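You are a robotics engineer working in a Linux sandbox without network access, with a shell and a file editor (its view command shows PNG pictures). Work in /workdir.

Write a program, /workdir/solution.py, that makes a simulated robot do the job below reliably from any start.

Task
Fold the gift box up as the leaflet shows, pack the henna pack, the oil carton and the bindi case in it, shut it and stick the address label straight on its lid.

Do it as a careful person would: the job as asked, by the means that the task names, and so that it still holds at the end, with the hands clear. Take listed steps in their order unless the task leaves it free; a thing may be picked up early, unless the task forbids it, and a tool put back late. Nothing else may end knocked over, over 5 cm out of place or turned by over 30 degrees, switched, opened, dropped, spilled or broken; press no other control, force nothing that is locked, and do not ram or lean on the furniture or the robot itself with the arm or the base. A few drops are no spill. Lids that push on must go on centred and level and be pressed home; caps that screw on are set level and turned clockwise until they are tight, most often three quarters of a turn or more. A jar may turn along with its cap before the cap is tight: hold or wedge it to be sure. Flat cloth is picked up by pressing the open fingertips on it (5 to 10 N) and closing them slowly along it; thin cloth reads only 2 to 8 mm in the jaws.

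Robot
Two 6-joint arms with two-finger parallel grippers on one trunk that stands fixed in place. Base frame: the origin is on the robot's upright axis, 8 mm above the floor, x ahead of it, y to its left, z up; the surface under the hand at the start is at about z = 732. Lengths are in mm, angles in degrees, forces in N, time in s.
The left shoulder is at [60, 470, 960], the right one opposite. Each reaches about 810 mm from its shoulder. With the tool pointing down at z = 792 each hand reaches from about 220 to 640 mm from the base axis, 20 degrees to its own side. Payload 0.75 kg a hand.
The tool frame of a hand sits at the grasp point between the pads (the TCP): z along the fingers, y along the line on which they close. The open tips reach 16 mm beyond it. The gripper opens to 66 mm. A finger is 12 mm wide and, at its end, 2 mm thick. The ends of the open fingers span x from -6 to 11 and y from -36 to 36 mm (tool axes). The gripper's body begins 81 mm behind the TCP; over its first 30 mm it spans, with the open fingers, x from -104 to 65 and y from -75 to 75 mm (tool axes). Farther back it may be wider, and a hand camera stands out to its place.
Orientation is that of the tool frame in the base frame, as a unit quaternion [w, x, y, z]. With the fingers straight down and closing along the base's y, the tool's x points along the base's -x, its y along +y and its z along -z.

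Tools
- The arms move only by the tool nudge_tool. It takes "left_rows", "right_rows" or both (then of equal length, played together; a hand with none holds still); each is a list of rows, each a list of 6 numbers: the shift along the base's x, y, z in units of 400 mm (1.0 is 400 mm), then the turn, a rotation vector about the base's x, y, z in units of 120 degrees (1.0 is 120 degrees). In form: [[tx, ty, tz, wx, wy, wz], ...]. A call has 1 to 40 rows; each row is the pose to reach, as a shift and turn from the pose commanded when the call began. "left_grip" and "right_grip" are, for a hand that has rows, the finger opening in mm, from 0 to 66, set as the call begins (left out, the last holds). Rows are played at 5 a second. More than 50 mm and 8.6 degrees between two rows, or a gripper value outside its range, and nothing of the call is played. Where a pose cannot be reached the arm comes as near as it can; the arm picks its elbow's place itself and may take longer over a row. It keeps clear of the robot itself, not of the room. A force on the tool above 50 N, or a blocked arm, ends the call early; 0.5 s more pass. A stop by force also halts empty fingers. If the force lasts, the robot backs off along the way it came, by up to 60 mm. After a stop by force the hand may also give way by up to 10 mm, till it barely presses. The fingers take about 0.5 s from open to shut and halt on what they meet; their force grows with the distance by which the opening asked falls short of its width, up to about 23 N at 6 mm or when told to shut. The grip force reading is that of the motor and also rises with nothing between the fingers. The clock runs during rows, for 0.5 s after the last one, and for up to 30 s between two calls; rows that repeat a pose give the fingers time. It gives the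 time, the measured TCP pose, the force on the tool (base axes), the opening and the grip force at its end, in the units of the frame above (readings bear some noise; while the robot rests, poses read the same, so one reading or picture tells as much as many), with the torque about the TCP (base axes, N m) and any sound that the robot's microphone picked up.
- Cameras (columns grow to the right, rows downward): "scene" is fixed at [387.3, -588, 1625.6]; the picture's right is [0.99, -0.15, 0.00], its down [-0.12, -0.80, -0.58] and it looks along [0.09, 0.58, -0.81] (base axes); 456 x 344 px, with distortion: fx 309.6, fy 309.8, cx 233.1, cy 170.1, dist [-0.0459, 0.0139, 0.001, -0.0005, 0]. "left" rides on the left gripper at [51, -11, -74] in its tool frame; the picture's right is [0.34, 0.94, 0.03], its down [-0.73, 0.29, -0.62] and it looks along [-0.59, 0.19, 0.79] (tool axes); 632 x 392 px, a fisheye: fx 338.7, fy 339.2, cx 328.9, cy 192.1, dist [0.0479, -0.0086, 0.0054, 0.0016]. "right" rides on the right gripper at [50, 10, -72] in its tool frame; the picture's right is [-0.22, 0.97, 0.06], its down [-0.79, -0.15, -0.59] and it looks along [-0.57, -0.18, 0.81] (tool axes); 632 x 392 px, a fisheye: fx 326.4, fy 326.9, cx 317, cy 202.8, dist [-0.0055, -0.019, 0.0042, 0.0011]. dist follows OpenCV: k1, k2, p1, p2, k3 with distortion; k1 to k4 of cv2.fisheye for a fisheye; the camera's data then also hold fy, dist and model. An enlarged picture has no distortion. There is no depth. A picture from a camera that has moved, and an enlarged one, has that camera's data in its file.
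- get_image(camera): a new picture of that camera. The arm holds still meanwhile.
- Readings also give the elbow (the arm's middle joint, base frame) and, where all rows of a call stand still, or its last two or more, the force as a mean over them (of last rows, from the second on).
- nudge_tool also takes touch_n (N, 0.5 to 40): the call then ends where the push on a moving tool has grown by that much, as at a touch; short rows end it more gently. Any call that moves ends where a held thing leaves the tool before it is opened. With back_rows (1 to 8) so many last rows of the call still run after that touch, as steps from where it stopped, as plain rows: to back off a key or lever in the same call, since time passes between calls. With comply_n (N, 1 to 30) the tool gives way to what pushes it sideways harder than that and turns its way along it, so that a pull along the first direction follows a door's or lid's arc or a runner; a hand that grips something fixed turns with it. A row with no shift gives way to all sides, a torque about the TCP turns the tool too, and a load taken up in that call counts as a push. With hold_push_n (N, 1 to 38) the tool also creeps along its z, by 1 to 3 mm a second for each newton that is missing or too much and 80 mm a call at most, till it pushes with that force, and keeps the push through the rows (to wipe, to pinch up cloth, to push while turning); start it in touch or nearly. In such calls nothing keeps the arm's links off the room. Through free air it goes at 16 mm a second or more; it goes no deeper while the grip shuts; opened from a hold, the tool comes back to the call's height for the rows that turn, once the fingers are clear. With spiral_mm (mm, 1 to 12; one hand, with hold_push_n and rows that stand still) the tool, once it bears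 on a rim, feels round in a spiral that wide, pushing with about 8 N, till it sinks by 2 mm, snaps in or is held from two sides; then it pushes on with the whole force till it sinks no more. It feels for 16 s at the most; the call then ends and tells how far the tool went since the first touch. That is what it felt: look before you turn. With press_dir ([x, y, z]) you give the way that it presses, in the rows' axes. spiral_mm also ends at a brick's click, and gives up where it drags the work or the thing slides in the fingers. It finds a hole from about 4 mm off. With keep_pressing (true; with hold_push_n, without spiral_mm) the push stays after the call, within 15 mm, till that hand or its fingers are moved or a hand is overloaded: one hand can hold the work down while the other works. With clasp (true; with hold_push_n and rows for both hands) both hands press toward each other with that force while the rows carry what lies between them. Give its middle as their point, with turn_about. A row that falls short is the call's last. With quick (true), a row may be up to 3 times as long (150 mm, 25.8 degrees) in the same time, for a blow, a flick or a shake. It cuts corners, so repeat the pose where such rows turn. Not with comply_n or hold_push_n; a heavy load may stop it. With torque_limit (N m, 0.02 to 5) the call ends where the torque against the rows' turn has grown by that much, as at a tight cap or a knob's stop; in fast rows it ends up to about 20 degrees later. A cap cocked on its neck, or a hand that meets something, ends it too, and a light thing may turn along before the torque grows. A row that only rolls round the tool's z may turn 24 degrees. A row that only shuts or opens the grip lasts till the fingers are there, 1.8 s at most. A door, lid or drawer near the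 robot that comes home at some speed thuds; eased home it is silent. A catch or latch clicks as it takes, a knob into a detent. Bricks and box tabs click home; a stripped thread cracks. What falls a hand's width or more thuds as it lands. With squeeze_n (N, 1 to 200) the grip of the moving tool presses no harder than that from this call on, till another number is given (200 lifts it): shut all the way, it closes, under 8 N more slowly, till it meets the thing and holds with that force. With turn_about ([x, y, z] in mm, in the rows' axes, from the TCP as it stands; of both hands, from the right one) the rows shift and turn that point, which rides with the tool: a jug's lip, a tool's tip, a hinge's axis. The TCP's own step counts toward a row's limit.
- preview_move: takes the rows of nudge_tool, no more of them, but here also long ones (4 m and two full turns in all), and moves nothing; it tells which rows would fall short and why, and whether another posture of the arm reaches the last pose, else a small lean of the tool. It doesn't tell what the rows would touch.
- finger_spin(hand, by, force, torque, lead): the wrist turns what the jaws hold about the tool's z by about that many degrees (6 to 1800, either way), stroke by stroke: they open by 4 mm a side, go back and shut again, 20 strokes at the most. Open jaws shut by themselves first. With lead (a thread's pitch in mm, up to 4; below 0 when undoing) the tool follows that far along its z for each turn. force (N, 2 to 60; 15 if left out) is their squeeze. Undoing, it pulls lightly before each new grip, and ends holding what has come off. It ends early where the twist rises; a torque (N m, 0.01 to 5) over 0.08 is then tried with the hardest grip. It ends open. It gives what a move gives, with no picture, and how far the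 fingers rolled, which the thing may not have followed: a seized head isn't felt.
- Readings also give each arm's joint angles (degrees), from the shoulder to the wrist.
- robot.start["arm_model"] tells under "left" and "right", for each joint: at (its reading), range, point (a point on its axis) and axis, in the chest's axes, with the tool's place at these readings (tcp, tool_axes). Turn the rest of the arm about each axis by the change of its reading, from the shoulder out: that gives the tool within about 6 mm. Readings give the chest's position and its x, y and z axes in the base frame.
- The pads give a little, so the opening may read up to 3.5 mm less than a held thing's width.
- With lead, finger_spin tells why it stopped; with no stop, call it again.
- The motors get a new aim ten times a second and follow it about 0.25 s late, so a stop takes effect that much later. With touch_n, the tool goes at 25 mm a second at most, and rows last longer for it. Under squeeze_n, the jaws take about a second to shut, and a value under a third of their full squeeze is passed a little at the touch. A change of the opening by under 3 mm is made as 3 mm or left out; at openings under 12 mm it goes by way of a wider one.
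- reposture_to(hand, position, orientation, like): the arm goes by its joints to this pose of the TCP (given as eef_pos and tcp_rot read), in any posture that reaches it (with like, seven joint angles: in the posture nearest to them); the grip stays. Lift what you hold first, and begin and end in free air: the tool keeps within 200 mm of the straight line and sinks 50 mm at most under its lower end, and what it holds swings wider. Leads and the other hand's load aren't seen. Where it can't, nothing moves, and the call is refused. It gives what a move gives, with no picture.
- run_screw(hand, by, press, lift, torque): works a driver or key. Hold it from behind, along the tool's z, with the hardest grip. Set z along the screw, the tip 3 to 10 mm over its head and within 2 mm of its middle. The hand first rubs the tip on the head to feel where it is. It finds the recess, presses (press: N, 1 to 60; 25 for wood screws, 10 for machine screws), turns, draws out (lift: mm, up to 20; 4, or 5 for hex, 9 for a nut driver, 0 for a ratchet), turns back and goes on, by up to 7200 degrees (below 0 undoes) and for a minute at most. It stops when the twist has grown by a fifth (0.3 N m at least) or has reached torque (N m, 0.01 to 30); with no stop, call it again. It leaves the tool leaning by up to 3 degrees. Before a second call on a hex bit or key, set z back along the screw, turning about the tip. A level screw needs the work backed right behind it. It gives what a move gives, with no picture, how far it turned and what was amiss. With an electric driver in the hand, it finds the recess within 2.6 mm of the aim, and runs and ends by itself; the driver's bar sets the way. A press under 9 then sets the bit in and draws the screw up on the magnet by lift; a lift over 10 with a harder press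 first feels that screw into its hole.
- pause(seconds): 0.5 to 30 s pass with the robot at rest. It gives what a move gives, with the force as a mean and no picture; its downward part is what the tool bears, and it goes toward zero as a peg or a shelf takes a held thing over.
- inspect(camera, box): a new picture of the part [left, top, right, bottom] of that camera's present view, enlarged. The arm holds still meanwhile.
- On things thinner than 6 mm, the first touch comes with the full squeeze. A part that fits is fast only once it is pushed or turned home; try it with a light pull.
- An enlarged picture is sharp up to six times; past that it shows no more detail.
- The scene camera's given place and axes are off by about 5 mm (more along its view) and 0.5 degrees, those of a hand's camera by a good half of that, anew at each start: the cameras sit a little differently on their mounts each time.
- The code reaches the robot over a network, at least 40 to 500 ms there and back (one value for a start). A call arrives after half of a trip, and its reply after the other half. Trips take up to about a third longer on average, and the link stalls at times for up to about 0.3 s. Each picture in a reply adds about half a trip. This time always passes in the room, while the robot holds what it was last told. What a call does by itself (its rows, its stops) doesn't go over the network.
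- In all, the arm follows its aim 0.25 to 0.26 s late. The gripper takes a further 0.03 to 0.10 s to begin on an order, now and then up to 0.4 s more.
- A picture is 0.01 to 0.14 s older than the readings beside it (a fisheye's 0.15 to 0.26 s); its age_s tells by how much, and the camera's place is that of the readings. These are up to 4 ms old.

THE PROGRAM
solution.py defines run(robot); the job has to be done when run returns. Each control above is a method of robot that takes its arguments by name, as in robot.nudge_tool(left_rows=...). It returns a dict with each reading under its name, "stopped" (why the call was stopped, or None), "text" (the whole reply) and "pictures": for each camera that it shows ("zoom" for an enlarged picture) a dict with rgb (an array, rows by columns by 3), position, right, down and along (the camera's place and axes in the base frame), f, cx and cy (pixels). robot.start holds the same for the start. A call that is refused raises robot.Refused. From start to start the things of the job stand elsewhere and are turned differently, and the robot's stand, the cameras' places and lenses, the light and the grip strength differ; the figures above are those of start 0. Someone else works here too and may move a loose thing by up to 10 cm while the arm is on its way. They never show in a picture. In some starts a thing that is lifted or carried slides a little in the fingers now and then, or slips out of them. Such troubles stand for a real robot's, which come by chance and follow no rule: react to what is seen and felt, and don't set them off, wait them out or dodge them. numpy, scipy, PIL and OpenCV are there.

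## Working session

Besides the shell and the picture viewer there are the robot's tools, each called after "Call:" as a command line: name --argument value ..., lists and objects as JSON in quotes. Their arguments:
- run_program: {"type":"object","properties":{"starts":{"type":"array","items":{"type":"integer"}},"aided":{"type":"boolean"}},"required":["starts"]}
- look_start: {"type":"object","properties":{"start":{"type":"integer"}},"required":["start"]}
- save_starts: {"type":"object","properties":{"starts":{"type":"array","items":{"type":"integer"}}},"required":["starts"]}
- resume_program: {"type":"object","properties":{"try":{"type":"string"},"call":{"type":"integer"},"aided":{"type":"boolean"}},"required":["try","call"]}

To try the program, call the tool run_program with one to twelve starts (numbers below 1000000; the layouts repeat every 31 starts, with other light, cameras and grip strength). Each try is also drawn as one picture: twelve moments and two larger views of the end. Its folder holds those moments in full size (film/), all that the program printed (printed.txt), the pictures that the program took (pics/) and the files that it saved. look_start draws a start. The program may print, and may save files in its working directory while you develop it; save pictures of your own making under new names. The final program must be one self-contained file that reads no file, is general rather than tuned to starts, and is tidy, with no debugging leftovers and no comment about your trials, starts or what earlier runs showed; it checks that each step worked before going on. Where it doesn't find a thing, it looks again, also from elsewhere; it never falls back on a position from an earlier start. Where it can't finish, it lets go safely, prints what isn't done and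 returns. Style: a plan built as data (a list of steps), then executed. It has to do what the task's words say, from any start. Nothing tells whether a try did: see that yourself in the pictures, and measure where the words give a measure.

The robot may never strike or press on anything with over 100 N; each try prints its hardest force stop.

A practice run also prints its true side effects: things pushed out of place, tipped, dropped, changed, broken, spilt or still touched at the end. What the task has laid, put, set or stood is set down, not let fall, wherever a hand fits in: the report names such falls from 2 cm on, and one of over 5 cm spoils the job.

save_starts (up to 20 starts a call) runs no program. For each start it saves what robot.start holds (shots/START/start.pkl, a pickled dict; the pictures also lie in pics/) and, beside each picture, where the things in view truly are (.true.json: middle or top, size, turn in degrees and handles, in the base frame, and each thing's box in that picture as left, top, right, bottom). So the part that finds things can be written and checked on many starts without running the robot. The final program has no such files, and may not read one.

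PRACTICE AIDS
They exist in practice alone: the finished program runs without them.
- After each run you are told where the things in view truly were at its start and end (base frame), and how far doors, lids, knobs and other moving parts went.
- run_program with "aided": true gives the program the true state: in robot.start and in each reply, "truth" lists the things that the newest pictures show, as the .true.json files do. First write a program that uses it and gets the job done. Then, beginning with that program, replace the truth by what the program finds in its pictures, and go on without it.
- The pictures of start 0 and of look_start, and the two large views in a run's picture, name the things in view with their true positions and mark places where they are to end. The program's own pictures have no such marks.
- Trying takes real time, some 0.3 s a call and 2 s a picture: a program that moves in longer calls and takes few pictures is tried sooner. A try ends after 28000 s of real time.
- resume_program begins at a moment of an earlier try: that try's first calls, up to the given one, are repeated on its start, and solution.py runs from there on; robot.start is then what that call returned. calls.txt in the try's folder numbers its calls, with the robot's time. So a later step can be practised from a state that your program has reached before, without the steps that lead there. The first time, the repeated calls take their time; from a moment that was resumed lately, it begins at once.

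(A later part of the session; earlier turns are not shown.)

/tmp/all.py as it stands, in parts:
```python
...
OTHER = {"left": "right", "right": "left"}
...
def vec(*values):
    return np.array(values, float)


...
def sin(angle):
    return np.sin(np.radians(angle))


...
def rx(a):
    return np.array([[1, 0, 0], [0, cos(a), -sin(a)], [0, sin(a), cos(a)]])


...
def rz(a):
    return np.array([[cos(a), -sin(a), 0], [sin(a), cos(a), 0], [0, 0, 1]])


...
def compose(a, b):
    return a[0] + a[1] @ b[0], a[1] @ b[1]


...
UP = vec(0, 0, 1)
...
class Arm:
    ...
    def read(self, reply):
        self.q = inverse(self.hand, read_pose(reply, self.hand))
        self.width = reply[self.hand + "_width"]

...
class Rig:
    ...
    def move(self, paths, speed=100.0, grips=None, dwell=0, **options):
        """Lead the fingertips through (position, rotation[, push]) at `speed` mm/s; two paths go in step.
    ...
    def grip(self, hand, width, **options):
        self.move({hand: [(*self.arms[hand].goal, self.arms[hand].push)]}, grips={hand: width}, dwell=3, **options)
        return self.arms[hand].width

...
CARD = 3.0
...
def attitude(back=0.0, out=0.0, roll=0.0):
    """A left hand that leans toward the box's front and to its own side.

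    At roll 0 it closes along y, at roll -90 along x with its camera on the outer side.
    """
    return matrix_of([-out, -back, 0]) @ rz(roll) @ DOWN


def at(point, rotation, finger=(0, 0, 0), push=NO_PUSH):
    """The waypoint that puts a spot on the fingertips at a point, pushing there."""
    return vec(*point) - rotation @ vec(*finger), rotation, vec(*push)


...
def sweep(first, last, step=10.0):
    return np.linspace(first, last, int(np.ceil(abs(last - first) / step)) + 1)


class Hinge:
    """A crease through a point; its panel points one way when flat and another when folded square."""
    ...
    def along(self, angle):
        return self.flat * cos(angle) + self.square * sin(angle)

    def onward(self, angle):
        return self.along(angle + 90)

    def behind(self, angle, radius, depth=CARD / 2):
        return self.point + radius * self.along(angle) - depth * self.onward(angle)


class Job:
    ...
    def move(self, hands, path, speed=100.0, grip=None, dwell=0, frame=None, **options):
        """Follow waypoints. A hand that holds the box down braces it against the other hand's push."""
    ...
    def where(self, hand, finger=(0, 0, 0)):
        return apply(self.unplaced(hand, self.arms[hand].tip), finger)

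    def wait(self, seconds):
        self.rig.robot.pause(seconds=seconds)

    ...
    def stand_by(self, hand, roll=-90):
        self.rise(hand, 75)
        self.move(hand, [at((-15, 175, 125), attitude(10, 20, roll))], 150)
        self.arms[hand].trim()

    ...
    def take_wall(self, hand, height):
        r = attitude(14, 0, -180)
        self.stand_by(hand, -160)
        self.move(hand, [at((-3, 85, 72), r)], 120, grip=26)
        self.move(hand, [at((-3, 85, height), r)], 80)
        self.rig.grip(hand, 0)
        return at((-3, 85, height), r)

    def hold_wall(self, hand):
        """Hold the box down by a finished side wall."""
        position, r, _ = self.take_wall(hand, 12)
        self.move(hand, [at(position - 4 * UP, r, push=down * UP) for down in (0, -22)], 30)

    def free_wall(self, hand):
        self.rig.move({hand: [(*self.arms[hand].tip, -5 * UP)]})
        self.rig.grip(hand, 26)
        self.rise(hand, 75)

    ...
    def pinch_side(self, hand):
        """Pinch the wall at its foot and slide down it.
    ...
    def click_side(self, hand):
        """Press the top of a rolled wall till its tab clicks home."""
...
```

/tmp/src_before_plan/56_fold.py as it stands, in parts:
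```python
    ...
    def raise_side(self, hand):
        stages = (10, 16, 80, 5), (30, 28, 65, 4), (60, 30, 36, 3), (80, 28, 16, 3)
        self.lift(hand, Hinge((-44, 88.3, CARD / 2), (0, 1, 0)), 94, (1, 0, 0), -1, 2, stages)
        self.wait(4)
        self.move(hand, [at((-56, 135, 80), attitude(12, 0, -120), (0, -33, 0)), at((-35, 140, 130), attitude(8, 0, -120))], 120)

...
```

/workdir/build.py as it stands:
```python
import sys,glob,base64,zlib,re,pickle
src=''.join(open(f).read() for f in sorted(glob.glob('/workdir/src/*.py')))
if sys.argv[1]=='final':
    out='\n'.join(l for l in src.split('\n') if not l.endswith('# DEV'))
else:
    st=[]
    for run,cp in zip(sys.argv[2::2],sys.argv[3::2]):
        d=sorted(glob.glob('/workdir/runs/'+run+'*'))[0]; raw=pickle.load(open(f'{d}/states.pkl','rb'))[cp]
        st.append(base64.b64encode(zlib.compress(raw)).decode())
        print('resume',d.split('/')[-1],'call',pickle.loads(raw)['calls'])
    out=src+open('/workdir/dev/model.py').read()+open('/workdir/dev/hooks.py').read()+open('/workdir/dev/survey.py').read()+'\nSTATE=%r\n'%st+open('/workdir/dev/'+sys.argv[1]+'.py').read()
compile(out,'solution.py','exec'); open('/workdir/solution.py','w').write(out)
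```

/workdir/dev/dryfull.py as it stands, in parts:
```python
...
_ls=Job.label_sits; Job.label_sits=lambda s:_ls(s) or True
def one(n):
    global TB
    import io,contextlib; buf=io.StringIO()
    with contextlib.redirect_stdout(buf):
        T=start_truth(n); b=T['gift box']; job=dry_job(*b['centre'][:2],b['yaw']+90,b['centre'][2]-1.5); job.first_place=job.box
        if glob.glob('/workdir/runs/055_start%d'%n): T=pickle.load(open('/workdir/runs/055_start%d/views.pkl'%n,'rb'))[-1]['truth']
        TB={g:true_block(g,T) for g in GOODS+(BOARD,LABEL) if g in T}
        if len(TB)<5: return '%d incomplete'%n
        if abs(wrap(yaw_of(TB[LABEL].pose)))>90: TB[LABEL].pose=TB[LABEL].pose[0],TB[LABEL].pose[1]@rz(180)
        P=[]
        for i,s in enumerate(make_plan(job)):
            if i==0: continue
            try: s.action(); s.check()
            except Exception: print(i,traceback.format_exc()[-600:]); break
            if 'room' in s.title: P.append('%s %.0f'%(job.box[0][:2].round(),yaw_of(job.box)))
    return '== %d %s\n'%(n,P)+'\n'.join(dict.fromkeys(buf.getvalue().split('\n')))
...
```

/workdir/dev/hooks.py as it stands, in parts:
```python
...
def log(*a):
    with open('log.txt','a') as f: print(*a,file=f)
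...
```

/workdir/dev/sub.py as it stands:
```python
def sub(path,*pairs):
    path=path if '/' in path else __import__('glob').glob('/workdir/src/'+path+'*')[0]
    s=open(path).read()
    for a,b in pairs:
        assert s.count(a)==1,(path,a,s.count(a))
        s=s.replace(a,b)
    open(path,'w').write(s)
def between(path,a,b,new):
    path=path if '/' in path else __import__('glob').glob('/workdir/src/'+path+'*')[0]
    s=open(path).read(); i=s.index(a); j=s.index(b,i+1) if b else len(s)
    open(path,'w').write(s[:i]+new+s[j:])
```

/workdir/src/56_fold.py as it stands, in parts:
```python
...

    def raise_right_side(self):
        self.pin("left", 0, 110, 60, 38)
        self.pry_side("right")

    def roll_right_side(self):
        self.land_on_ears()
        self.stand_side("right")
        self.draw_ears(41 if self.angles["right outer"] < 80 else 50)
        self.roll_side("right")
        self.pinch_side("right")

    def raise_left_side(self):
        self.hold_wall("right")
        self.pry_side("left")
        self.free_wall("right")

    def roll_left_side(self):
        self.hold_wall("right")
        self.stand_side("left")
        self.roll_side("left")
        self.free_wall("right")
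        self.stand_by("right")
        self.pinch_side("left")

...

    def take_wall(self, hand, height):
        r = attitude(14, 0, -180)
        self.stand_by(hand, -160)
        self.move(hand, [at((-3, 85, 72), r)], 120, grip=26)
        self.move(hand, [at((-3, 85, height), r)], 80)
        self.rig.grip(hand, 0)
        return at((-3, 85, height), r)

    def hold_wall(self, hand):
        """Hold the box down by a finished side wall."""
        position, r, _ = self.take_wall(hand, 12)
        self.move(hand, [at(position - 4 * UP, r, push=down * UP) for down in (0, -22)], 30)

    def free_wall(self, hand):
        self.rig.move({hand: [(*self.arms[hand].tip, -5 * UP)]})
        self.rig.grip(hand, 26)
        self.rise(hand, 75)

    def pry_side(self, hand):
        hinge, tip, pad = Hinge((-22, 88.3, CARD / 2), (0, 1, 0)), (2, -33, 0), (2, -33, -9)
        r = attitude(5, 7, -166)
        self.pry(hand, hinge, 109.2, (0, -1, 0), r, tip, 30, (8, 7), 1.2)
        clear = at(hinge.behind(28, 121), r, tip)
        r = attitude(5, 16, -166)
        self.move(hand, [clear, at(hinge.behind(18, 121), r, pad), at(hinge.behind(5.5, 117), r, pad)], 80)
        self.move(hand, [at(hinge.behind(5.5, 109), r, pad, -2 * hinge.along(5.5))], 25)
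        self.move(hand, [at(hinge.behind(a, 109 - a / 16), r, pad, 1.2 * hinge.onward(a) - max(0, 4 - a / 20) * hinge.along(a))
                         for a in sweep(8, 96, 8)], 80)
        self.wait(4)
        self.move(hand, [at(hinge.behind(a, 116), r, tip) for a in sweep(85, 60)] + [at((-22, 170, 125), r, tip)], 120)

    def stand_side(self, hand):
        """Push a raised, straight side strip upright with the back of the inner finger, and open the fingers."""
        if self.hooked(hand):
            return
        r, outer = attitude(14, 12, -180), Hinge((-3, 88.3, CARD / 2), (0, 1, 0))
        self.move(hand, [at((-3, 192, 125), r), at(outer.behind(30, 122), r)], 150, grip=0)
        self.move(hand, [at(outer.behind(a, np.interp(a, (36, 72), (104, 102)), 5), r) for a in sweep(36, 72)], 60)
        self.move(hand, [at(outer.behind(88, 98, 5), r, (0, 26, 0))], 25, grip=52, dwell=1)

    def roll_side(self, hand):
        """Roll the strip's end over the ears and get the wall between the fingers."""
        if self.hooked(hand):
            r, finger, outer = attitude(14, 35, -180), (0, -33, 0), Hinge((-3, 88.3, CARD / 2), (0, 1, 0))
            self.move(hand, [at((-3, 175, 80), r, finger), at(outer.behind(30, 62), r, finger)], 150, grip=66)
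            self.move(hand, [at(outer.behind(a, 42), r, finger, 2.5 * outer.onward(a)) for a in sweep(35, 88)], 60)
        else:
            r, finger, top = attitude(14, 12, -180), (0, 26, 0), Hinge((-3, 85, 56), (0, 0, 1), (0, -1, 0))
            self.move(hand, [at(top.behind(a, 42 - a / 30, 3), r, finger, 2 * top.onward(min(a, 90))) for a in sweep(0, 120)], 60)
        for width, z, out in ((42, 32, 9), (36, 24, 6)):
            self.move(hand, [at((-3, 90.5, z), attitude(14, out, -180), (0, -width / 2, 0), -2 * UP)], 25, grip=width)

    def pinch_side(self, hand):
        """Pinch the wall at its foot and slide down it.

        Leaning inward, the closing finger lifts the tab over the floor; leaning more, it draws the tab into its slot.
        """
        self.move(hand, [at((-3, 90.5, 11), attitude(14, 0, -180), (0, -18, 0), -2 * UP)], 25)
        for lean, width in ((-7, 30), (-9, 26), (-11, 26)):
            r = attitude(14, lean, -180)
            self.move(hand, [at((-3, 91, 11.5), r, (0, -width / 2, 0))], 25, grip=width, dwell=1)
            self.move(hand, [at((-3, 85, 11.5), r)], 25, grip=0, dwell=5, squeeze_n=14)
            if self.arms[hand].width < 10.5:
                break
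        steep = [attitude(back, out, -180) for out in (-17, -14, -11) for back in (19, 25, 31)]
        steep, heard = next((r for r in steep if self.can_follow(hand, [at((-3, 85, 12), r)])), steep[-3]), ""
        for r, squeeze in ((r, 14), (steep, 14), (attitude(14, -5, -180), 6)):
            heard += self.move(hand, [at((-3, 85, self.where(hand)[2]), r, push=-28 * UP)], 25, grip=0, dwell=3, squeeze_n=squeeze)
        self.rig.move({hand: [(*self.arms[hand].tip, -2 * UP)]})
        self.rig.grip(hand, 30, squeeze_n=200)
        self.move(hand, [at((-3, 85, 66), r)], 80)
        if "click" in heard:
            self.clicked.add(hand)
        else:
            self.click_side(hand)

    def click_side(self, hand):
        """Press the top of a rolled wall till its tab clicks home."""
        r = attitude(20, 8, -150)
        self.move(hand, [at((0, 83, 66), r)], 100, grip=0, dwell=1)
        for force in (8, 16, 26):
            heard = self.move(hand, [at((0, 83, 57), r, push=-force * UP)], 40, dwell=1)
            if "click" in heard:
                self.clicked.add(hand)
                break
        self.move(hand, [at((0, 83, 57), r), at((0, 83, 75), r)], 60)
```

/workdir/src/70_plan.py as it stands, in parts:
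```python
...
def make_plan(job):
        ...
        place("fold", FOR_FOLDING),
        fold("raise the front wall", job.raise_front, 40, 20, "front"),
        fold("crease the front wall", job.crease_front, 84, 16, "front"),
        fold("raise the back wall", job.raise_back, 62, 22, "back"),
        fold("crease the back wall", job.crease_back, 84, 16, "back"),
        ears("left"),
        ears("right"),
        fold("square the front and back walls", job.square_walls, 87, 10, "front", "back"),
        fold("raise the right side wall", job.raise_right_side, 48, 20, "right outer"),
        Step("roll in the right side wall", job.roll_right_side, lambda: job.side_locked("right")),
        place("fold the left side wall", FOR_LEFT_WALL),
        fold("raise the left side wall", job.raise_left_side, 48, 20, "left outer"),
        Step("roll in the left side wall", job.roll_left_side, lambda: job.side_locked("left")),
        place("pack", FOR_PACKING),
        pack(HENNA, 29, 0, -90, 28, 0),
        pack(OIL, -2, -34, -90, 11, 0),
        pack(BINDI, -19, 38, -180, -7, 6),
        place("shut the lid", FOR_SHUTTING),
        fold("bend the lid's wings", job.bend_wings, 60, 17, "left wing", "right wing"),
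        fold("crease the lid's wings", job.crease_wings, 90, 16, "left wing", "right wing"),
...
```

```bash
cd /workdir && grep -v "^  File\|^    \|survey" runs/067_start4/log.txt | cut -c1-190 | head -150
```

```text
== checkpoint s8 call 161 t 330 cpu 0 box[373, -86, 733] y-8 t0 F=82? B=80? lid=6? Lbe=-1 Lw=-8
#### 8 fold in the left ears
#162 R [-0 -102 18] e[0 -0.3 0.3] F[-3 -3 3] w60 | box[373,-86,733] y-8 t0 F=82 B=80 lid=6 Lbe=-1 Lw=-8 Rbe=-1 
#163 R [-0 -102 9] e[-0.4 -2.2 -1.6] F[3 6 22] w60 | box[372,-86,733] y-7 
#164 L [80 116 17] e[-2.2 -1.4 1.6] F[-7 5 3] w0 R [-0 -102 9] e[-0.3 -2.3 -1.7] F[2 5 25] w60 |  
#165 L [24 76 24] e[3.7 2.4 1.4] F[-6 4 4] w0 R [-0 -102 9] e[-0.7 -2.4 -1.6] F[4 0 28] w60 | Lbe=110 Rbe=-2 
#166 L [24 158 44] e[2 -1.1 -1.2] F[6 -2 -3] w0 R [-0 -102 9] e[-0.6 -2.4 -1.7] F[3 1 27] w60 | Lbe=57 
#167 L [-79 116 19] e[-0.8 1.1 0.6] F[-4 4 1] w0 R [-0 -102 9] e[-0.6 -2.3 -1.6] F[3 4 27] w60 |  
#168 L [-23 76 23] e[-0.8 0.2 -1.1] F[-4 4 3] w0 R [-0 -102 9] e[-0.6 -2.3 -1.6] F[-3 -2 24] w60 | box[371,-86,733] F=79 Lfe=110 Rfe=-1 
#169 L [-23 158 43] e[1.1 -0.3 -1 ] F[4 -2 -3] w0 R [-0 -102 9] e[-0.6 -2.5 -1.6] F[2 3 25] w60 | Lfe=57 
#170 L [-0 150 35] e[0.2 0.3 0.6] F[-4 2 3] w58 R [-0 -102 9] e[-0.5 -2.6 -1.6] F[1 1 27] w60 |  
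#171 L [-0 92 20] e[-2.7 -2 0.5] F[-5 4 2] w58 R [-0 -102 9] e[-0.8 -2.5 -1.6] F[-2 -3 24] w60 | Lfe=85 Lbe=87 
#172 L [-0 48 18] e[-5.6 -7 2.2] F[-4 5 3] w66 R [-0 -102 9] e[-0.6 -2.2 -1.6] F[-1 -5 24] w60 | box[372,-86,733] F=76 B=72 Lfe=161 Lbe=152 
#174 L [-0 160 80] e[0.2 -1 -1.2] F[4 -3 -4] w66 R [-0 -102 9] e[-0.5 -2.5 -1.6] F[1 6 28] w60 | Lbe=90 
  seen [376. -92.] -7.6 err [-0.9 -1.2] 0.1 Lfe 97/97 Lbe 92/90 Lw 0/-8
== checkpoint s9 call 183 t 382 cpu 3 box[372, -86, 733] y-7 t0 F=73? B=71? lid=5? Lfe=97 Lbe=90 Lw=-8 Rfe=-1 Rbe=-2?
#### 9 fold in the right ears
#184 L [-0 102 18] e[0.7 1.5 -0.1] F[-4 3 3] w60 | F=73 B=71 lid=5 Lfe=97 
#185 L [-0 102 9] e[0.5 1.6 -1.7] F[-1 -2 30] w60 |  
#186 L [-0 102 9] e[0.3 1.8 -1.7] F[-0 -3 29] w60 R [81 -116 12] e[-2.2 0.3 -0.4] F[-4 -3 2] w0 |  
#187 L [-0 102 9] e[0.3 1.9 -1.7] F[3 -0 29] w60 R [29 -76 29] e[2.5 -0.8 2 ] F[-3 -3 3] w0 | Rbe=108 
#188 L [-0 102 9] e[0.4 1.8 -1.7] F[1 -1 30] w60 R [28 -158 49] e[-0.5 -0.1 0.3] F[3 1 -4] w0 | Rbe=55 
#189 L [-0 102 9] e[0.3 1.9 -1.7] F[2 -2 32] w60 R [-81 -116 13] e[-0.8 0.1 0.3] F[-2 -3 2] w0 |  
#190 L [-0 102 9] e[0.3 1.8 -1.7] F[0 1 24] w60 R [-28 -76 28] e[-1.2 -0.9 -0.7] F[-2 -4 2] w0 | F=77 Rfe=110 
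#191 L [-0 102 9] e[0.3 1.8 -1.7] F[1 -0 27] w60 R [-27 -158 48] e[-0.1 -0.3 -0.8] F[3 2 -3] w0 | Rfe=56 
#192 L [-0 102 9] e[0.3 1.8 -1.7] F[1 -2 27] w60 R [-0 -150 35] e[0.1 0.6 0.1] F[-3 -2 3] w58 |  
#193 L [-0 102 9] e[0.3 1.8 -1.8] F[-3 6 27] w60 R [-0 -92 20] e[-1.6 2.1 0.8] F[-3 -4 2] w58 | Rfe=80 Rbe=82 
#194 L [-0 102 9] e[0.3 1.8 -1.7] F[1 2 23] w60 R [-0 -48 18] e[-3.2 4.6 3 ] F[-2 -4 4] w66 | F=75 B=73 Rfe=158 Rbe=150 
#196 L [-0 102 9] e[0.3 1.8 -1.7] F[4 -3 26] w60 R [-0 -160 80] e[-1.4 0 0.9] F[1 2 -4] w66 |  
  seen [375. -92.] -7.8 err [-1. -1.] 0.0 Lw 0/-8 Rfe 97/95 Rbe 93/150
== checkpoint s10 call 205 t 437 cpu 7 box[371, -86, 733] y-7 t0 F=74? B=73? lid=5? Lfe=97 Lbe=90 Lw=-8 Rfe=95 Rbe=150?
#### 10 square the front and back walls
#206 L [-0 58 69] e[-0.6 -0.3 -0.8] F[-4 4 3] w40 | box[371,-86,733] F=74 Rfe=95 
#207 L [2 56 67] e[0.1 -0.1 -1.5] F[-4 4 3] w62 |  
#208 L [2 55 55] e[-0.1 0.2 4.5] F[-3 3 23] w61 | box[372,-87,733] y-8 B=74 Lbe=91 
#209 L [2 54 53] e[0.9 -1.1 5.3] F[-5 6 24] w53 | F=77 B=79 lid=4 Lfe=101 Lbe=96 
#210 L [2 54 53] e[0.6 -1.2 3.7] F[-6 5 23] w43 | F=78 B=86 Lfe=102 
#211 L [2 54 53] e[0.4 -2 1.6] F[-5 4 22] w34 | box[373,-87,733] F=82 B=91 Lbe=97 
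  seen [376. -93.] -8.2 err [-1.5 -0.5] 0.1 F 82/81 B 80/80 Lw 0/-8 Rbe 93/150
== checkpoint s11 call 221 t 465 cpu 9 box[373, -87, 733] y-8 t0 F=81? B=80? lid=4? Lfe=97 Lbe=91? Lw=-8 Rfe=95 Rbe=150?
#### 11 raise the right side wall
#222 L [-0 102 18] e[0.5 0.1 -0 ] F[-4 3 2] w60 | F=81 B=80 Lfe=97 Lbe=91 
#223 L [-0 102 9] e[1.5 1.6 -1.8] F[4 -4 30] w60 | box[373,-86,733] Lbe=90 
#224 L [-0 102 9] e[1.5 1.7 -1.8] F[3 -4 29] w60 R [-16 -169 12] e[-2.5 -0.5 0.1] F[1 1 2] w66 | Rbe=89 
#225 L [-0 102 9] e[1.4 1.7 -1.8] F[3 -4 28] w60 R [-16 -169 4] e[-3.3 -0.7 -0.2] F[3 2 8] w66 |  
#226 L [-0 102 9] e[1.5 1.9 -2 ] F[1 6 22] w60 R [-16 -165 4] e[-2.1 1 0.9] F[-2 -9 0] w66 | box[372,-86,733] 
  set [-2.06 -0.99  0.94]
#227 L [-0 102 9] e[1.1 2.8 -1.7] F[0 5 22] w60 R [-16 -164 4] e[-3.2 -0 0.3] F[-2 -9 -1] w66 | box[372,-85,733] 
  set [-3.22  0.04  0.47]
#228 L [-0 102 9] e[1.2 2.9 -1.6] F[2 3 22] w60 R [-16 -150 59] e[-2.8 3 -0.5] F[-1 -4 -2] w66 | Ro=15 Rt=16 Ri=14 
  miss [-2.62 -2.98 -0.67]
#229 L [-0 102 9] e[1.1 2.9 -1.6] F[3 -3 27] w60 R [-16 -170 12] e[-1.4 -1.2 -0.2] F[1 1 2] w66 | Rt=1 Ri=-1 
#230 L [-0 102 9] e[1.1 2.9 -1.6] F[2 1 27] w60 R [-16 -162 11] e[0.4 -3.1 0 ] F[-5 -9 6] w66 |  
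#231 L [-0 102 9] e[1.1 2.9 -1.6] F[-0 0 27] w60 R [-16 -44 105] e[-1 0.4 -0.3] F[-3 -4 1] w66 |  
#233 L [-0 102 9] e[1.1 2.9 -1.6] F[2 -1 28] w60 R [-16 -139 134] e[0.2 0.9 -0.7] F[3 3 -0] w66 |  
  seen [376. -91.] -8.2 err [-1.2 -1.2] 0.3 Lw 0/-8 Ro 0/-0
CHECK FAILED raise the right side wall
#243 L [-0 102 18] e[-0.4 1.6 0.3] F[-4 2 2] w60 |  
#244 L [-0 102 9] e[-0.2 2.2 -1.7] F[3 -2 30] w60 |  
#245 L [-0 102 9] e[-0.2 2.2 -1.7] F[4 -3 28] w60 R [-16 -169 12] e[-1.5 -1.8 0 ] F[2 0 1] w66 |  
#246 L [-0 102 9] e[-0.1 2.1 -1.7] F[4 -3 28] w60 R [-16 -169 4] e[-2 -2.4 -0.3] F[1 -1 10] w66 |  
#247 L [-0 102 9] e[-0.1 2.3 -1.9] F[-3 8 28] w60 R [-16 -165 4] e[-1.5 0.5 1.3] F[-3 -11 -0] w66 |  
  set [-1.56 -0.48  1.28]
#248 L [-0 102 9] e[-0.2 2.2 -1.8] F[-1 2 23] w60 R [-16 -151 59] e[-2.9 6.9 2.9] F[-1 -1 -3] w66 |  
  miss [-2.62 -6.92  2.54]
#249 L [-0 102 9] e[-0.2 2.2 -1.7] F[4 -3 30] w60 R [-16 -171 12] e[-0.3 -1.3 -2 ] F[1 1 1] w66 |  
#250 L [-0 102 9] e[-0.2 2.2 -1.8] F[-2 3 30] w60 R [-16 -163 11] e[0.3 -3.1 -1.6] F[-2 -6 3] w66 | Ri=-1 
#251 L [-0 102 9] e[-0.2 2.2 -1.7] F[1 -0 27] w60 R [-16 -45 105] e[-1.3 0.2 -0.7] F[-3 -4 -0] w66 |  
#253 L [-0 102 9] e[-0.3 2.3 -1.8] F[2 -1 30] w60 R [-16 -139 134] e[0.3 -1.7 -0.7] F[3 4 -1] w66 |  
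  seen [375. -91.] -8.4 err [-0.7 -0.8] 0.3 Lw 0/-8 Ro 4/-0 Rt 0/9
CHECK FAILED raise the right side wall
#263 L [-0 102 18] e[-0.1 0.9 -0.6] F[-4 2 2] w60 | box[371,-85,733] Rt=9 
#264 L [-0 102 9] e[0.5 1.6 -1.7] F[4 -3 27] w60 | box[372,-85,733] 
#265 L [-0 102 9] e[0.5 1.6 -1.7] F[2 -3 29] w60 R [-16 -169 12] e[-1.7 -0.6 0.9] F[1 1 1] w66 |  
#266 L [-0 102 9] e[0.5 1.5 -1.7] F[3 -3 28] w60 R [-16 -169 4] e[-3 -1.2 -0.4] F[0 -0 14] w66 |  
#267 L [-0 102 9] e[0.5 2 -1.8] F[-2 6 23] w60 R [-16 -165 4] e[-2.3 2 1.1] F[-3 -10 1] w66 | box[371,-84,733] 
  set [-2.25 -2.01  1.08]
#268 L [-0 102 9] e[0.3 2.2 -1.8] F[4 5 22] w60 R [-16 -163 4] e[-3 -0.5 0.4] F[-3 -10 -0] w66 | Rt=8 
  set [-3.02  0.55  0.64]
#269 L [-0 102 9] e[0.3 2.1 -1.7] F[2 2 22] w60 R [-16 -149 59] e[-2.3 5.2 0 ] F[-1 -3 -4] w66 | box[372,-84,735] t2 Lo=2 Ro=12 Rt=26 Ri=11 
  miss [-2.13 -5.21 -0.22]
#270 L [-0 102 9] e[0.3 2.2 -1.7] F[6 -3 30] w60 R [-16 -169 12] e[0.5 -2.3 -0.3] F[0 -0 2] w66 | box[372,-84,733] t0 Lfe=96 Rt=11 Ri=2 
#271 L [-0 102 9] e[0.3 2.2 -1.7] F[2 -0 29] w60 R [-16 -161 11] e[-0.5 -1.7 0 ] F[-4 -5 2] w66 |  
#272 L [-0 102 9] e[0.3 2.2 -1.7] F[2 -2 27] w60 R [-16 -43 105] e[-1 -1.5 -0.3] F[-3 -5 0] w66 | box[372,-84,735] t2 Lo=2 Ro=86 Rt=21 Ri=7 
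#274 L [-0 102 9] e[0.2 2.3 -1.7] F[1 -1 32] w60 R [-16 -139 134] e[-0.7 0.4 0.1] F[3 4 -1] w66 | box[372,-84,733] t0 Ro=87 Rt=12 Ri=2 
  seen [374. -90.] -8.6 err [-1.6 -1. ] 0.1 Lw 0/-8 Ro 53/47 Rt 0/12
== checkpoint s12 call 283 t 608 cpu 16 box[371, -84, 733] y-8 t0 F=81? B=80? lid=4? Lfe=96 Lbe=90 Lw=-8 Rfe=95 Rbe=89? Ro=47 Rt=12 Ri=2
#### 12 roll in the right side wall
#284 L [-0 58 69] e[-1 0.5 -0 ] F[-5 3 3] w40 | box[371,-84,733] Ro=47 
#285 L [2 56 67] e[0.2 0.6 -0.4] F[-5 3 3] w62 |  
#286 L [2 55 55] e[-1.1 0.6 3.4] F[1 1 23] w61 | B=81 Lfe=97 Lbe=91 
#287 R [-3 -195 61] e[-0.4 -2.1 -0.9] F[1 1 3] w0 |  
#288 R [-3 -125 97] e[0.6 -1.8 -1.7] F[-2 -4 0] w0 | Ro=62 Rt=15 Ri=4 
#289 R [-2 -122 94] e[0.6 -1.5 -1.5] F[-3 -4 3] w52 | Ro=76 Rt=17 Ri=5 
#290 L [2 54 53] e[0.6 0.7 3.8] F[-7 6 24] w51 | box[372,-85,733] F=88 B=85 Ro=77 
#291 L [2 54 53] e[0.5 0.9 2 ] F[-5 5 22] w41 | F=93 B=92 Lo=1 Rw=-2 
#292 R [-2 -76 34] e[0.6 0.3 1.7] F[-0 3 4] w53 | Ro=89 Rt=74 Ri=44 Rw=-1 
#293 R [-3 -70 35] e[-0.3 -1.5 -0.1] F[-2 -4 3] w42 | Ro=86 Rt=82 Ri=42 
#294 R [-3 -73 26] e[0.4 0.8 2.1] F[-1 -3 5] w36 | box[372,-84,733] Lfe=98 Lbe=92 Rfe=93 Ro=87 Rt=84 Ri=52 
#295 R [-3 -73 11] e[-0.9 0.6 1.5] F[-2 -3 3] w36 | F=92 Rfe=89 Ro=88 Rt=85 Ri=66 
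#296 R [-3 -76 10] e[-0.8 0.4 1.3] F[-2 -4 1] w30 | Ro=89 Rt=86 Ri=73 
#297 R [-3 -85 11] e[-1 0.1 0.3] F[1 3 -2] w9 | box[372,-85,733] y-9 Rfe=90 Rbe=90 Ro=90 Rt=68 Ri=112 
#298 R [-3 -85 12] e[-0.5 -0.2 -0.5] F[2 5 24] w9 | Rt=69 Ri=111 
#299 R [-3 -85 11] e[1.8 -4.1 -2.2] F[1 -4 23] w18 | Rt=66 Ri=114 
#300 R [-3 -85 9] e[-2.2 -2.2 -5.2] F[-1 -2 3] w12 | box[369,-86,733] y-10 Lfe=97 Lbe=88 Rt=67 Ri=113 ['stopped in row 5 (right hand): the held thing left the tool; the comma']
#301 L [2 54 53] e[-0.6 -1.2 2.4] F[3 -4 21] w41 R [-3 -85 9] e[-2 -1.4 -5.9] F[6 10 8] w10 | Lfe=96 
#302 R [-5 -86 3] e[0.2 -0 0.7] F[-2 -3 -0] w10 | Lbe=87 
#303 R [-5 -86 3] e[2.7 2.5 1.7] F[0 0 -2] w30 | box[370,-86,733] y-9 Lbe=88 Rbe=89 Ro=89 Rt=66 Ri=102 
#304 R [-3 -85 66] e[1.8 -0.6 -1.2] F[-1 -1 -3] w30 | Rfe=89 Ro=53 Rt=48 Ri=67 
#305 R [-0 -83 66] e[1.8 -0.2 -0.7] F[3 3 -1] w0 | Ro=52 Rt=47 
#306 R [-0 -83 57] e[-0.2 -5.2 -2.3] F[-2 -2 12] w0 | Ro=49 Rt=51 Ri=72 
#307 R [-0 -83 57] e[0.1 -5.2 -2.5] F[-1 -2 21] w0 | Rfe=90 
#308 R [-0 -83 57] e[0.3 -5.4 -2.5] F[-0 -0 27] w0 | Rfe=89 Ro=48 
#309 R [-0 -83 75] e[3 -1.7 -1.1] F[0 -0 -3] w0 | Ro=49 Rt=47 Ri=67 
  seen [374. -92.] -9.9 err [-1.7 -1.1] -0.0 Lw 0/-8 Rfe 97/89 Ro 48/49 Rt 57/47 Ri 59/67
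CHECK FAILED roll in the right side wall
#320 L [-0 58 69] e[-0.9 0.5 0.7] F[-4 3 2] w39 | box[371,-86,733] F=82 B=80 lid=3 
#321 L [2 56 67] e[0.8 0.4 1.2] F[-5 3 2] w62 |  
#322 L [2 55 55] e[-1 0.3 2.9] F[1 0 22] w61 | y-10 B=82 
#323 L [2 54 53] e[1 -0.2 3.4] F[-7 5 23] w51 | box[371,-87,733] F=89 B=86 
#324 L [2 54 53] e[0.6 -0 1.7] F[-5 4 22] w41 | box[372,-88,732] F=93 B=93 lid=4 Lfe=95 Lbe=87 Lo=1 
TROUBLE Traceback (most recent call last):
<run_path>.Failed: the right hand cannot reach along its path

#325 L [3 57 55] e[1.9 -2.2 3.6] F[3 -3 -4] w41 | box[372,-88,733] F=82 B=80 
#326 L [3 58 56] e[-0.7 -1.4 2.4] F[3 -2 -2] w61 |  
#327 L [2 97 68] e[-0.3 0.7 0.4] F[5 -2 -4] w61 | box[372,-87,733] Lbe=86 
#328 R [-10 -175 128] e[-0.1 0.5 0.4] F[1 1 -2] w66 |  
#329 R [-10 -176 129] e[0.5 -0.1 -0.6] F[-1 1 -3] w66 |  
#330 R [-17 -190 167] e[0 -0.5 0.3] F[0 -1 -4] w66 |  
  seen [376. -92.] -10.0 err [-1.2 -0.7] 0.1 Lbe 92/86 Lw 0/-8 Rfe 97/89 Ro 49/49 Rt 55/47 Ri 60/67
CHECK FAILED roll in the right side wall
#340 L [-0 58 69] e[-2 1.9 0.3] F[-4 4 2] w40 |  
#341 L [2 56 67] e[0 1.5 1 ] F[-5 4 2] w62 |  
#342 L [2 55 55] e[0.1 1.2 3.2] F[4 -1 20] w61 | B=81 
#343 L [2 54 53] e[1.4 1.8 3.5] F[-6 5 23] w50 | F=89 B=86 
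#344 L [2 54 53] e[0.8 1.8 2 ] F[-4 4 22] w40 | F=93 B=92 Lfe=94 Lbe=85 
TROUBLE Traceback (most recent call last):
<run_path>.Failed: the right hand cannot reach along its path

#345 L [3 59 56] e[2.6 -2.2 1.8] F[4 -2 -4] w40 | F=82 B=81 
#346 L [3 60 56] e[1.4 -0.5 2.5] F[5 -3 -4] w59 | box[371,-86,733] B=80 Lfe=93 
#347 L [3 99 69] e[0.1 1.2 -0.1] F[5 -3 -5] w59 | box[370,-84,733] Lfe=92 
#348 R [-17 -175 129] e[-0.9 -1.5 -0.4] F[0 2 -2] w66 |  
#349 R [-17 -175 130] e[-0.6 -1.2 -0.4] F[-0 0 -3] w66 |  
#350 R [-24 -189 167] e[0.4 0.1 -0.1] F[0 0 -4] w66 |  
  seen [373. -90.] -10.7 err [-1.5 -1. ] 0.0 Lfe 97/92 Lbe 92/85 Lw 0/-8 Rfe 97/89 Ro 49/49 Rt 55/47 Ri 61/67
CHECK FAILED roll in the right side wall
FAILED 12 Traceback (most recent call last):
<run_path>.Failed: its check failed
```

```bash
cd /workdir
for r in 036 047 049 059 060; do echo == $r; grep -E "[RL][ti]=|click" runs/${r}*/log.txt | grep -v "snap\|checkp\|END" | cut -c1-150 | tail -22; done
```

```text
== 036
#169 R [-3 -85 70] e[-0.1 0.1 -0.8] F[-1 0 -4] w30 | box[387,37,745] y-3 t0 F=90 B=87 lid=2 Lfe=74 Lbe=77 Rfe=90 Rbe=89 Ro=90 Rt=76 Ri=103 Rw=-10 
#170 R [-0 -84 64] e[-2.2 1.3 -0.1] F[3 6 -2] w0 | Rt=77 Ri=102 
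#171 R [-0 -84 57] e[-2.9 -0.3 -1 ] F[-4 -3 10] w0 | Rbe=90 Rt=81 Ri=98 ['heard: click']
#174 R [-0 -84 57] e[-2.7 -0.8 -1 ] F[-1 -3 23] w0 | Rt=82 
#175 R [-0 -84 57] e[-2.6 -0.7 -1.1] F[0 2 30] w0 | Ri=97 
== 047
#238 L [-0 83 66] e[0.8 -0.4 -0.1] F[5 -6 -2] w0 | box[380,-38,745] y0 t0 F=89 B=89 lid=1 Lfe=90 Lbe=90 Lo=90 Lt=70 Li=108 Lw=-1 Rfe=90 Rbe=90 Ro=90 R
#241 L [-0 83 57] e[-0.5 1.1 1.9] F[-0 3 32] w0 | Li=107 
#243 L [-0 83 75] e[-0.5 -1.2 0.6] F[-0 1 -3] w0 | Lfe=89 Lo=52 Lt=55 Li=63 
#247 R [-3 -85 5] e[1 0.2 0.1] F[-0 1 -2] w36 | Rfe=89 Rbe=89 Rt=93 
== 049
#234 L [-3 73 11] e[1.6 0.4 2.2] F[-2 5 4] w34 | box[381,-38,745] y0 t0 F=89 B=89 lid=1 Lfe=92 Lbe=90 Lo=90 Lt=99 Li=51 Lw=-1 Rfe=89 Rbe=89 Ro=90 Rt=9
#235 L [-3 76 10] e[1 -0.7 2.2] F[-3 6 3] w28 | box[381,-39,745] Li=59 
#236 L [-3 85 11] e[0.5 0.6 1.6] F[3 -5 -2] w19 | box[379,-34,745] Lfe=89 Lbe=89 Lo=89 Lt=78 Li=91 
#237 L [-3 78 10] e[-0 0.7 0.9] F[-4 6 2] w26 | box[380,-38,745] Lt=73 Li=100 
#238 L [-3 85 11] e[-0.5 -1.2 0.6] F[4 -6 -3] w9 | box[379,-40,745] t1 Lfe=90 Lbe=90 Lo=90 Lt=70 Li=110 
#240 L [-3 85 6] e[-0.9 0.4 -1.6] F[1 -2 27] w9 | box[378,-38,745] t0 Lt=86 Li=95 ['heard: click']
#241 L [-4 85 4] e[0 -0 0.3] F[-1 0 -1] w9 | Lt=87 Li=94 
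#242 L [-4 85 4] e[0.2 -0.8 0.2] F[-2 0 -2] w30 | box[378,-39,745] y-1 Lbe=89 Lt=86 Li=93 
== 059
#248 R [-3 -85 14] e[2.3 -0.9 0.4] F[3 7 31] w9 | box[383,42,750] y-7 t0 F=92 B=92 Lfe=101 Lbe=88 Lo=1 Lt=1 Lw=-2 Rfe=90 Rbe=90 Ro=90 Rt=70 Ri=110 Rw=
#253 R [-1 -86 15] e[0.2 1.7 0.2] F[0 3 -2] w30 | Rbe=89 Ro=89 Rt=66 Ri=99 
#254 R [-3 -85 66] e[1.3 0.1 2.7] F[0 -1 -2] w30 | Rfe=89 Ro=83 Rt=55 Ri=73 
== 060
#248 R [-3 -85 14] e[2.1 -1 0.5] F[2 3 26] w9 | box[383,42,750] y-7 t0 F=92 B=92 Lfe=101 Lbe=88 Lo=1 Lt=1 Lw=-2 Rfe=90 Rbe=90 Ro=90 Rt=69 Ri=111 Rw=-1
#249 R [-3 -85 14] e[2.1 -2.5 -0.2] F[-2 -7 24] w13 | Rt=70 Ri=110 
#250 R [-3 -85 14] e[2.1 -3.4 -0.9] F[1 -1 23] w16 | Rt=77 Ri=103 
#252 R [-3 -85 14] e[0.1 -1.1 -5.3] F[6 9 10] w9 | Rt=78 Ri=102 
#253 R [-3 -85 14] e[-0.1 -1 -6.1] F[-0 -0 19] w10 | Rt=79 Ri=101 
#254 R [-3 -85 14] e[-0.5 -1.2 -8 ] F[4 6 17] w10 | Rt=80 ['heard: click']
#256 R [-3 -86 6] e[0.7 2.1 1 ] F[3 6 -3] w30 | F=91 Ri=99 
```

```bash
cd /workdir && python3 - <<'E'
exec(open('/workdir/dev/sub.py').read())
between('56','    def raise_right_side','    def roll_right_side','''    def raise_side(self, hand):
        """Tip the box up by its far side, set a pad under the side strip's end, put the box down and swing the strip up."""
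        holder, hinge = OTHER[hand], Hinge((-22, 88.3, CARD / 2), (0, 1, 0))
        r, tip, pad = attitude(5, 16, -166), (2, -33, 0), (2, -33, -16)
        hold = self.take_wall(holder, 24)
        tipped = compose((vec(0, 0, 17), rx(-4.5)), hold[:2])
        self.move(holder, [at(*tipped)], 30)
        self.move(hand, [at(hinge.behind(12, 119) + z * UP, r, pad) for z in (70, 0)], 150, grip=66)
        self.move(hand, [at(hinge.behind(12, 110), r, pad, -3 * hinge.along(12))], 25, dwell=1)
        self.press_down(holder, hold)
        self.move(hand, [at(hinge.behind(a, 109), r, pad, 1.2 * hinge.onward(a) - max(0, 4 - a / 20) * hinge.along(a))
                         for a in sweep(14, 96, 8)], 80)
        self.wait(4)
        self.move(hand, [at(hinge.behind(a, 116), r, tip) for a in sweep(85, 60)] + [at((-22, 170, 125), r, tip)], 120)
        self.free_wall(holder)

''')
between('56','    def raise_left_side','    def roll_left_side','')
sub('56',('''        self.hold_wall("right")\n        self.stand_side''','''        self.press_down("right", self.take_wall("right", 12))\n        self.stand_side'''))
between('56','    def take_wall','    def free_wall','''    def take_wall(self, hand, height):
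        """Pinch a finished side wall, or else the front ear on that side."""
        point, r = vec(-3, 85, height), attitude(14, 0, -180)
        if hand not in self.clicked:
            askew = self.angles[hand + " front ear"] - 90
            point, r = vec(-29, 85 - 26 * sin(askew), height), rz(-askew / 2) @ attitude(10, 0, -180)
        self.stand_by(hand, -160)
        self.move(hand, [at((*point[:2], 72), r)], 120, grip=26)
        self.move(hand, [at(point, r)], 80)
        self.rig.grip(hand, 0)
        return at(point, r)

    def press_down(self, hand, hold):
        position, r, _ = hold
        self.move(hand, [hold] + [at(position - 3 * UP, r, push=down * UP) for down in (0, -21)], 30)

''')
between('56','    def pry_side','    def stand_side','')
between('56','''            r, finger, outer = attitude(14, 35''','''        else:
            r, finger, top''','''            r, pad, outer = attitude(4, 24, -172), (0, -33, -9), Hinge((-3, 88.3, CARD / 2), (0, 1, 0))
            self.move(hand, [at((-3, 148, z), r, pad) for z in (95, 44)], 150, grip=66)
            self.move(hand, [at(outer.behind(a, 53), r, pad, 2.5 * outer.onward(a)) for a in sweep(52, 88)], 60)
''')
between('56','    def pinch_side','    def click_side','''    def pinch_side(self, hand):
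        """Pinch the wall at its foot, leaning inward so that the closing finger lifts the tab over the floor.

        Then push down and ease the grip till the fingers slide, which drags the tab into its slot.
        """
        self.move(hand, [at((-3, 90.5, 11), attitude(14, 0, -180), (0, -18, 0), -2 * UP)], 25)
        heard = ""
        for lean, width in ((-6, 30), (-8, 26), (-10, 26)):
            r = attitude(14, lean, -180)
            self.move(hand, [at((-3, 91, 11.5), r, (0, -width / 2, 0))], 25, grip=width, dwell=1)
            heard += self.move(hand, [at((-3, 85, 12), r)], 25, grip=0, dwell=5, squeeze_n=20)
            if self.arms[hand].width < 10.5:
                break
        r, height = attitude(14, -4, -180), self.where(hand)[2]
        for squeeze in (20, 14, 10, 7, 5):
            heard += self.move(hand, [at((-3, 85, height), r, push=-35 * UP)], 25, grip=0, dwell=4, squeeze_n=squeeze)
            if "click" in heard or self.where(hand)[2] < height - 4:
                break
        self.rig.move({hand: [(*self.arms[hand].tip, -2 * UP)]})
        self.rig.grip(hand, 30, squeeze_n=200)
        self.move(hand, [at((-3, 85, 66), r)], 80)
        if "click" in heard:
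            self.clicked.add(hand)
        else:
            self.click_side(hand)

''')
sub('70',('job.raise_right_side','lambda: job.raise_side("right")'),('job.raise_left_side','lambda: job.raise_side("left")'))
E
sed -i 's/^def one(n):/if os.environ.get("HOOK"): Job.hooked=lambda *a:True\ndef one(n):/' dev/dryfull.py
python3 dev/dryfull.py "[0,4,17,2]" | grep -v "shut_lid.*card\|fold_ears.*wing"; HOOK=1 python3 dev/dryfull.py "[0,4]" | grep  "roll_side"
```

```text
== 0 ['[375.  40.] 0', '[375.  40.] 0', '[375.  40.] 0', '[375.  40.] 0']
== 4 ['[381. -90.] -8', '[ 357. -100.] 4', '[375.   0.] 0', '[375.   0.] 0']
  drag_box/make_room R card 0 cam flap 10
  wedge/shut_lid R jump -26 3
== 17 ['[399. 100.] 4', '[381.  75.] 0', '[393.  40.] 4', '[393.  40.] 4']
== 2 ['[369. -50.] -8', '[375. -60.] 0', '[375.   0.] 0', '[375.   0.] 0']
  drag_box/make_room R card -4 cam right wing 2
  wedge/shut_lid R jump -26 3

  roll_side/roll_right_side R card 0 cam right wing 6
  roll_side/roll_right_side R card 1 cam lid 1
  roll_side/roll_left_side L card -0 cam left wing 6
  roll_side/roll_left_side L card -1 cam lid 2
  roll_side/roll_right_side R card 0 cam right wing 6
  roll_side/roll_right_side R card 1 cam lid 1
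  roll_side/roll_left_side L card -0 cam left wing 6
  roll_side/roll_left_side L card -1 cam lid 2
```

```bash
cd /workdir && sed -i 's/attitude(4, 24, -172)/attitude(9, 22, -174)/' src/56_fold.py && HOOK=1 python3 dev/dryfull.py "[17,4]" | grep  "roll_side"; python3 build.py full 067_start4 s11 056_start9 s11
```

```text
  roll_side/roll_left_side L joint 1 j5 17
  roll_side/roll_left_side L card 1 cam flap 6
  roll_side/roll_left_side L card 1 cam flap 6
resume 067_start4 call 221
resume 056_start9 call 212
```

Call:
resume_program --try "067_start4" --call 221 --aided true

```text
start 4: the program ran to its end; ended at 595 s after 66 calls; force stops 0; side effects: none; picture: runs/068_start4/film.png
truly, at the start (base frame, mm): gift box middle [319.0, -152.0, 733.0], turned -83.0 degrees; henna pack middle [439.0, 193.0, 747.0], turned -153.0 degrees; gift box inside top [323.0, -152.0, 734.0], turned -83.0 degrees; oil carton middle [421.0, 252.0, 751.0], turned 56.0 degrees; bindi case middle [354.0, 344.0, 746.0], turned -85.0 degrees; address label middle [396.0, -400.0, 806.0], turned -120.0 degrees; gift box back wall middle [396.0, -143.0, 733.0], turned to -0.0 degrees (shut 90.0, open 0.0); gift box right back ear middle [407.0, -250.0, 733.0], turned to 0.0 degrees (shut 90.0, open 0.0); gift board middle [404.0, 267.0, 735.0], turned -155.0 degrees; gift box lid middle [472.0, -134.0, 733.0], turned to -0.0 degrees (shut 90.0, open 0.0); gift box right outer wall middle [332.0, -267.0, 733.0], turned to -0.0 degrees (shut 90.0, open 0.0); gift box right lid wing middle [484.0, -230.0, 733.0], turned to 0.0 degrees (shut 90.0, open 0.0); gift box left back ear middle [382.0, -37.0, 733.0], turned to 0.0 degrees (shut 90.0, open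 0.0); gift box right wall top middle [335.0, -296.0, 733.0], turned to -0.0 degrees (shut 90.0, open 0.0); gift box front wall middle [241.0, -161.0, 733.0], turned to 0.0 degrees (shut 90.0, open 0.0); gift box left lid wing middle [462.0, -39.0, 733.0], turned to 0.0 degrees (shut 90.0, open 0.0)
truly, at the end (base frame, mm): gift box middle [330.0, -92.0, 733.0], turned -118.0 degrees; henna pack middle [439.0, 193.0, 747.0], turned -153.0 degrees; gift box inside top [334.0, -94.0, 734.0], turned -118.0 degrees; oil carton middle [421.0, 252.0, 751.0], turned 56.0 degrees; bindi case middle [354.0, 344.0, 746.0], turned -85.0 degrees; address label middle [396.0, -400.0, 806.0], turned -120.0 degrees; gift box right lid wing middle [348.0, -211.0, 834.0], turned to -0.1 degrees (shut 90.0, open 0.0); gift box left lid wing middle [441.0, -43.0, 834.0], turned to -7.9 degrees (shut 90.0, open 0.0); gift box left inner wall middle [412.0, 61.0, 734.0], turned to 0.5 degrees (shut 90.0, open 0.0); gift box right inner wall middle [248.0, -245.0, 733.0], turned to -0.2 degrees (shut 90.0, open 0.0); gift box right back ear middle [321.0, -184.0, 762.0], turned to 89.2 degrees (shut 90.0, open 0.0); gift box right wall top middle [261.0, -220.0, 733.0], turned to -0.1 degrees (shut 90.0, open 0.0); gift box left front ear middle [340.0, 1.0, 762.0], turned to 85.6 degrees (shut 90.0, open 0.0); gift box left wall top middle [399.0, 35.0, 733.0], turned to 0.4 degrees (shut 90.0, open 0.0); gift box right front ear middle [259.0, -149.0, 762.0], turned to 94.5 degrees (shut 90.0, open 0.0); gift box right outer wall middle [275.0, -193.0, 733.0], turned to 0.4 degrees (shut 90.0, open 0.0)
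truly, parts that move: gift box back wall turns from 90 (shut) to 0 (open) degrees: -0 at the start, -0 to 91.4 on the way, 76.4 at the end; gift box right back ear turns from 90 (shut) to 0 (open) degrees: 0 at the start, -1.5 to 149.8 on the way, 89.2 at the end; gift box lid turns from 90 (shut) to 0 (open) degrees: -0 at the start, -0 to 5.4 on the way, 4.2 at the end; gift box right outer wall turns from 90 (shut) to 0 (open) degrees: -0 at the start, -5.5 to 0.5 on the way, 0.4 at the end; gift box right lid wing turns from 90 (shut) to 0 (open) degrees: 0 at the start, -0.1 to 0 on the way, -0.1 at the end; gift box left back ear turns from 90 (shut) to 0 (open) degrees: 0 at the start, -1.1 to 151.6 on the way, 90.4 at the end; gift box right wall top turns from 90 (shut) to 0 (open) degrees: -0 at the start, -2.5 to 0.3 on the way, -0.1 at the end; gift box front wall turns from 90 (shut) to 0 (open) degrees: 0 at the start, 0 to 92.8 on the way, 76.5 at the end
Trouble at 'raise the right side wall': the right hand cannot reach along its path.
FAILED 11 its check failed
```

```bash
cd /workdir && cat > V <<'E'
#!/bin/bash
# verbose log of steps a..b of a run: ./V 067_start4 11 12
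cd /workdir; D=$(ls -d runs/${1}* | tail -1); awk -v a=$2 -v b=${3:-$2} '/^####/{s=$2} s>=a&&s<=b' $D/log.txt | grep -v "^  File\|^    \|  survey\|^$" | sed "s/\['stops so far[^']*'\]//" | cut -c1-${4:-190}
E
chmod +x V; ./S 068 "^(####|CHECK|FAILED|<.*Failed|.*Error|  seen|  found|  packed|  label|  in hand|  lid)" 170
```

```text
== 068_start4 s11 call 221 t 465 cpu 0
#### 11 raise the right side wall
  seen [360. -97.] -16.7 err [-1.1 -1.1] 0.2 Lfe 97/84 Lw 0/-8 Ro -0/0
CHECK FAILED raise the right side wall
  seen [346. -97.] -21.5 err [-0.7 -0.6] 0.2 Lfe 97/88 Lw 0/-8 Ro -0/0
CHECK FAILED raise the right side wall
<run_path>.Failed: the right hand cannot reach along its path
  seen [334. -98.] -28.6 err [-0.8 -1.7] 0.2 Lfe 97/86 Lw 0/-8 Ro 0/0
CHECK FAILED raise the right side wall
FAILED 11 Traceback (most recent call last):
<run_path>.Failed: its check failed
13:43
```

```bash
cd /workdir && ./V 068 11 | head -20
```

```text
#### 11 raise the right side wall
#222 L [-15 175 125] e[-0.2 -0.3 -0.7] F[-5 2 1] w66 | box[373,-87,733] y-8 t0 F=81 B=80 lid=4 Lfe=97 Lbe=91 Lw=-8 Rfe=95 Rbe=150 
#223 L [-29 82 72] e[-4 -0.1 0.4] F[-5 5 1] w26 |  
#224 L [-29 82 24] e[-2.7 -2.4 0 ] F[-0 1 2] w26 |  
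#225 L [-29 82 24] e[-2.4 -0.5 -1.2] F[-4 4 3] w2 | box[372,-89,733] F=82 Lfe=94 Lbe=90 
#226 L [-29 84 34] e[1.1 1.5 -1.7] F[5 -6 -4] w2 | box[366,-91,743] y-14 t6 F=76 Lfe=87 Lo=2 
#227 R [-15 -169 19] e[-2 -1.5 -0.1] F[1 1 2] w66 | box[363,-92,743] y-15 Lfe=86 Rbe=89 Ro=-5 Rt=-2 Ri=-2 
#228 R [-15 -161 17] e[0 1.7 0.4] F[-4 -4 3] w66 | box[363,-91,742] 
#229 L [-29 82 21] e[0.3 1.3 -3.4] F[4 -4 21] w2 | box[358,-91,733] t0 F=92 
#230 L [-29 82 21] e[-0.2 1.7 -3.5] F[1 -3 18] w2 R [-15 -43 104] e[-0.7 1.3 0.9] F[-2 -5 0] w66 | box[357,-91,733] y-16 Lfe=85 
#232 L [-29 82 21] e[-0.2 2.1 -3.3] F[2 -2 22] w2 R [-16 -139 134] e[-0.4 1.4 -0.7] F[3 4 0] w66 | box[356,-91,733] B=78 
#233 L [-29 84 18] e[0 -0.2 -0.2] F[0 -1 3] w2 |  
#234 L [-29 84 18] e[0.3 0.1 -0.3] F[2 -2 -0] w26 | F=82 Lfe=84 
#235 L [-29 84 75] e[0.4 0.2 -2 ] F[-1 0 -2] w26 |  
  seen [360. -97.] -16.7 err [-1.1 -1.1] 0.2 Lfe 97/84 Lw 0/-8 Ro -0/0
CHECK FAILED raise the right side wall
#245 L [-15 175 125] e[-0.3 0.3 -1.7] F[-5 2 1] w66 |  
#246 L [-29 82 72] e[-0.7 -2.4 0 ] F[-5 5 1] w26 |  
#247 L [-29 82 24] e[-1.1 -1.6 -0.6] F[-0 -1 1] w26 |  
#248 L [-29 82 24] e[-0.5 -1.7 -1.1] F[2 -1 2] w2 | box[355,-94,733] Lfe=93 
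```

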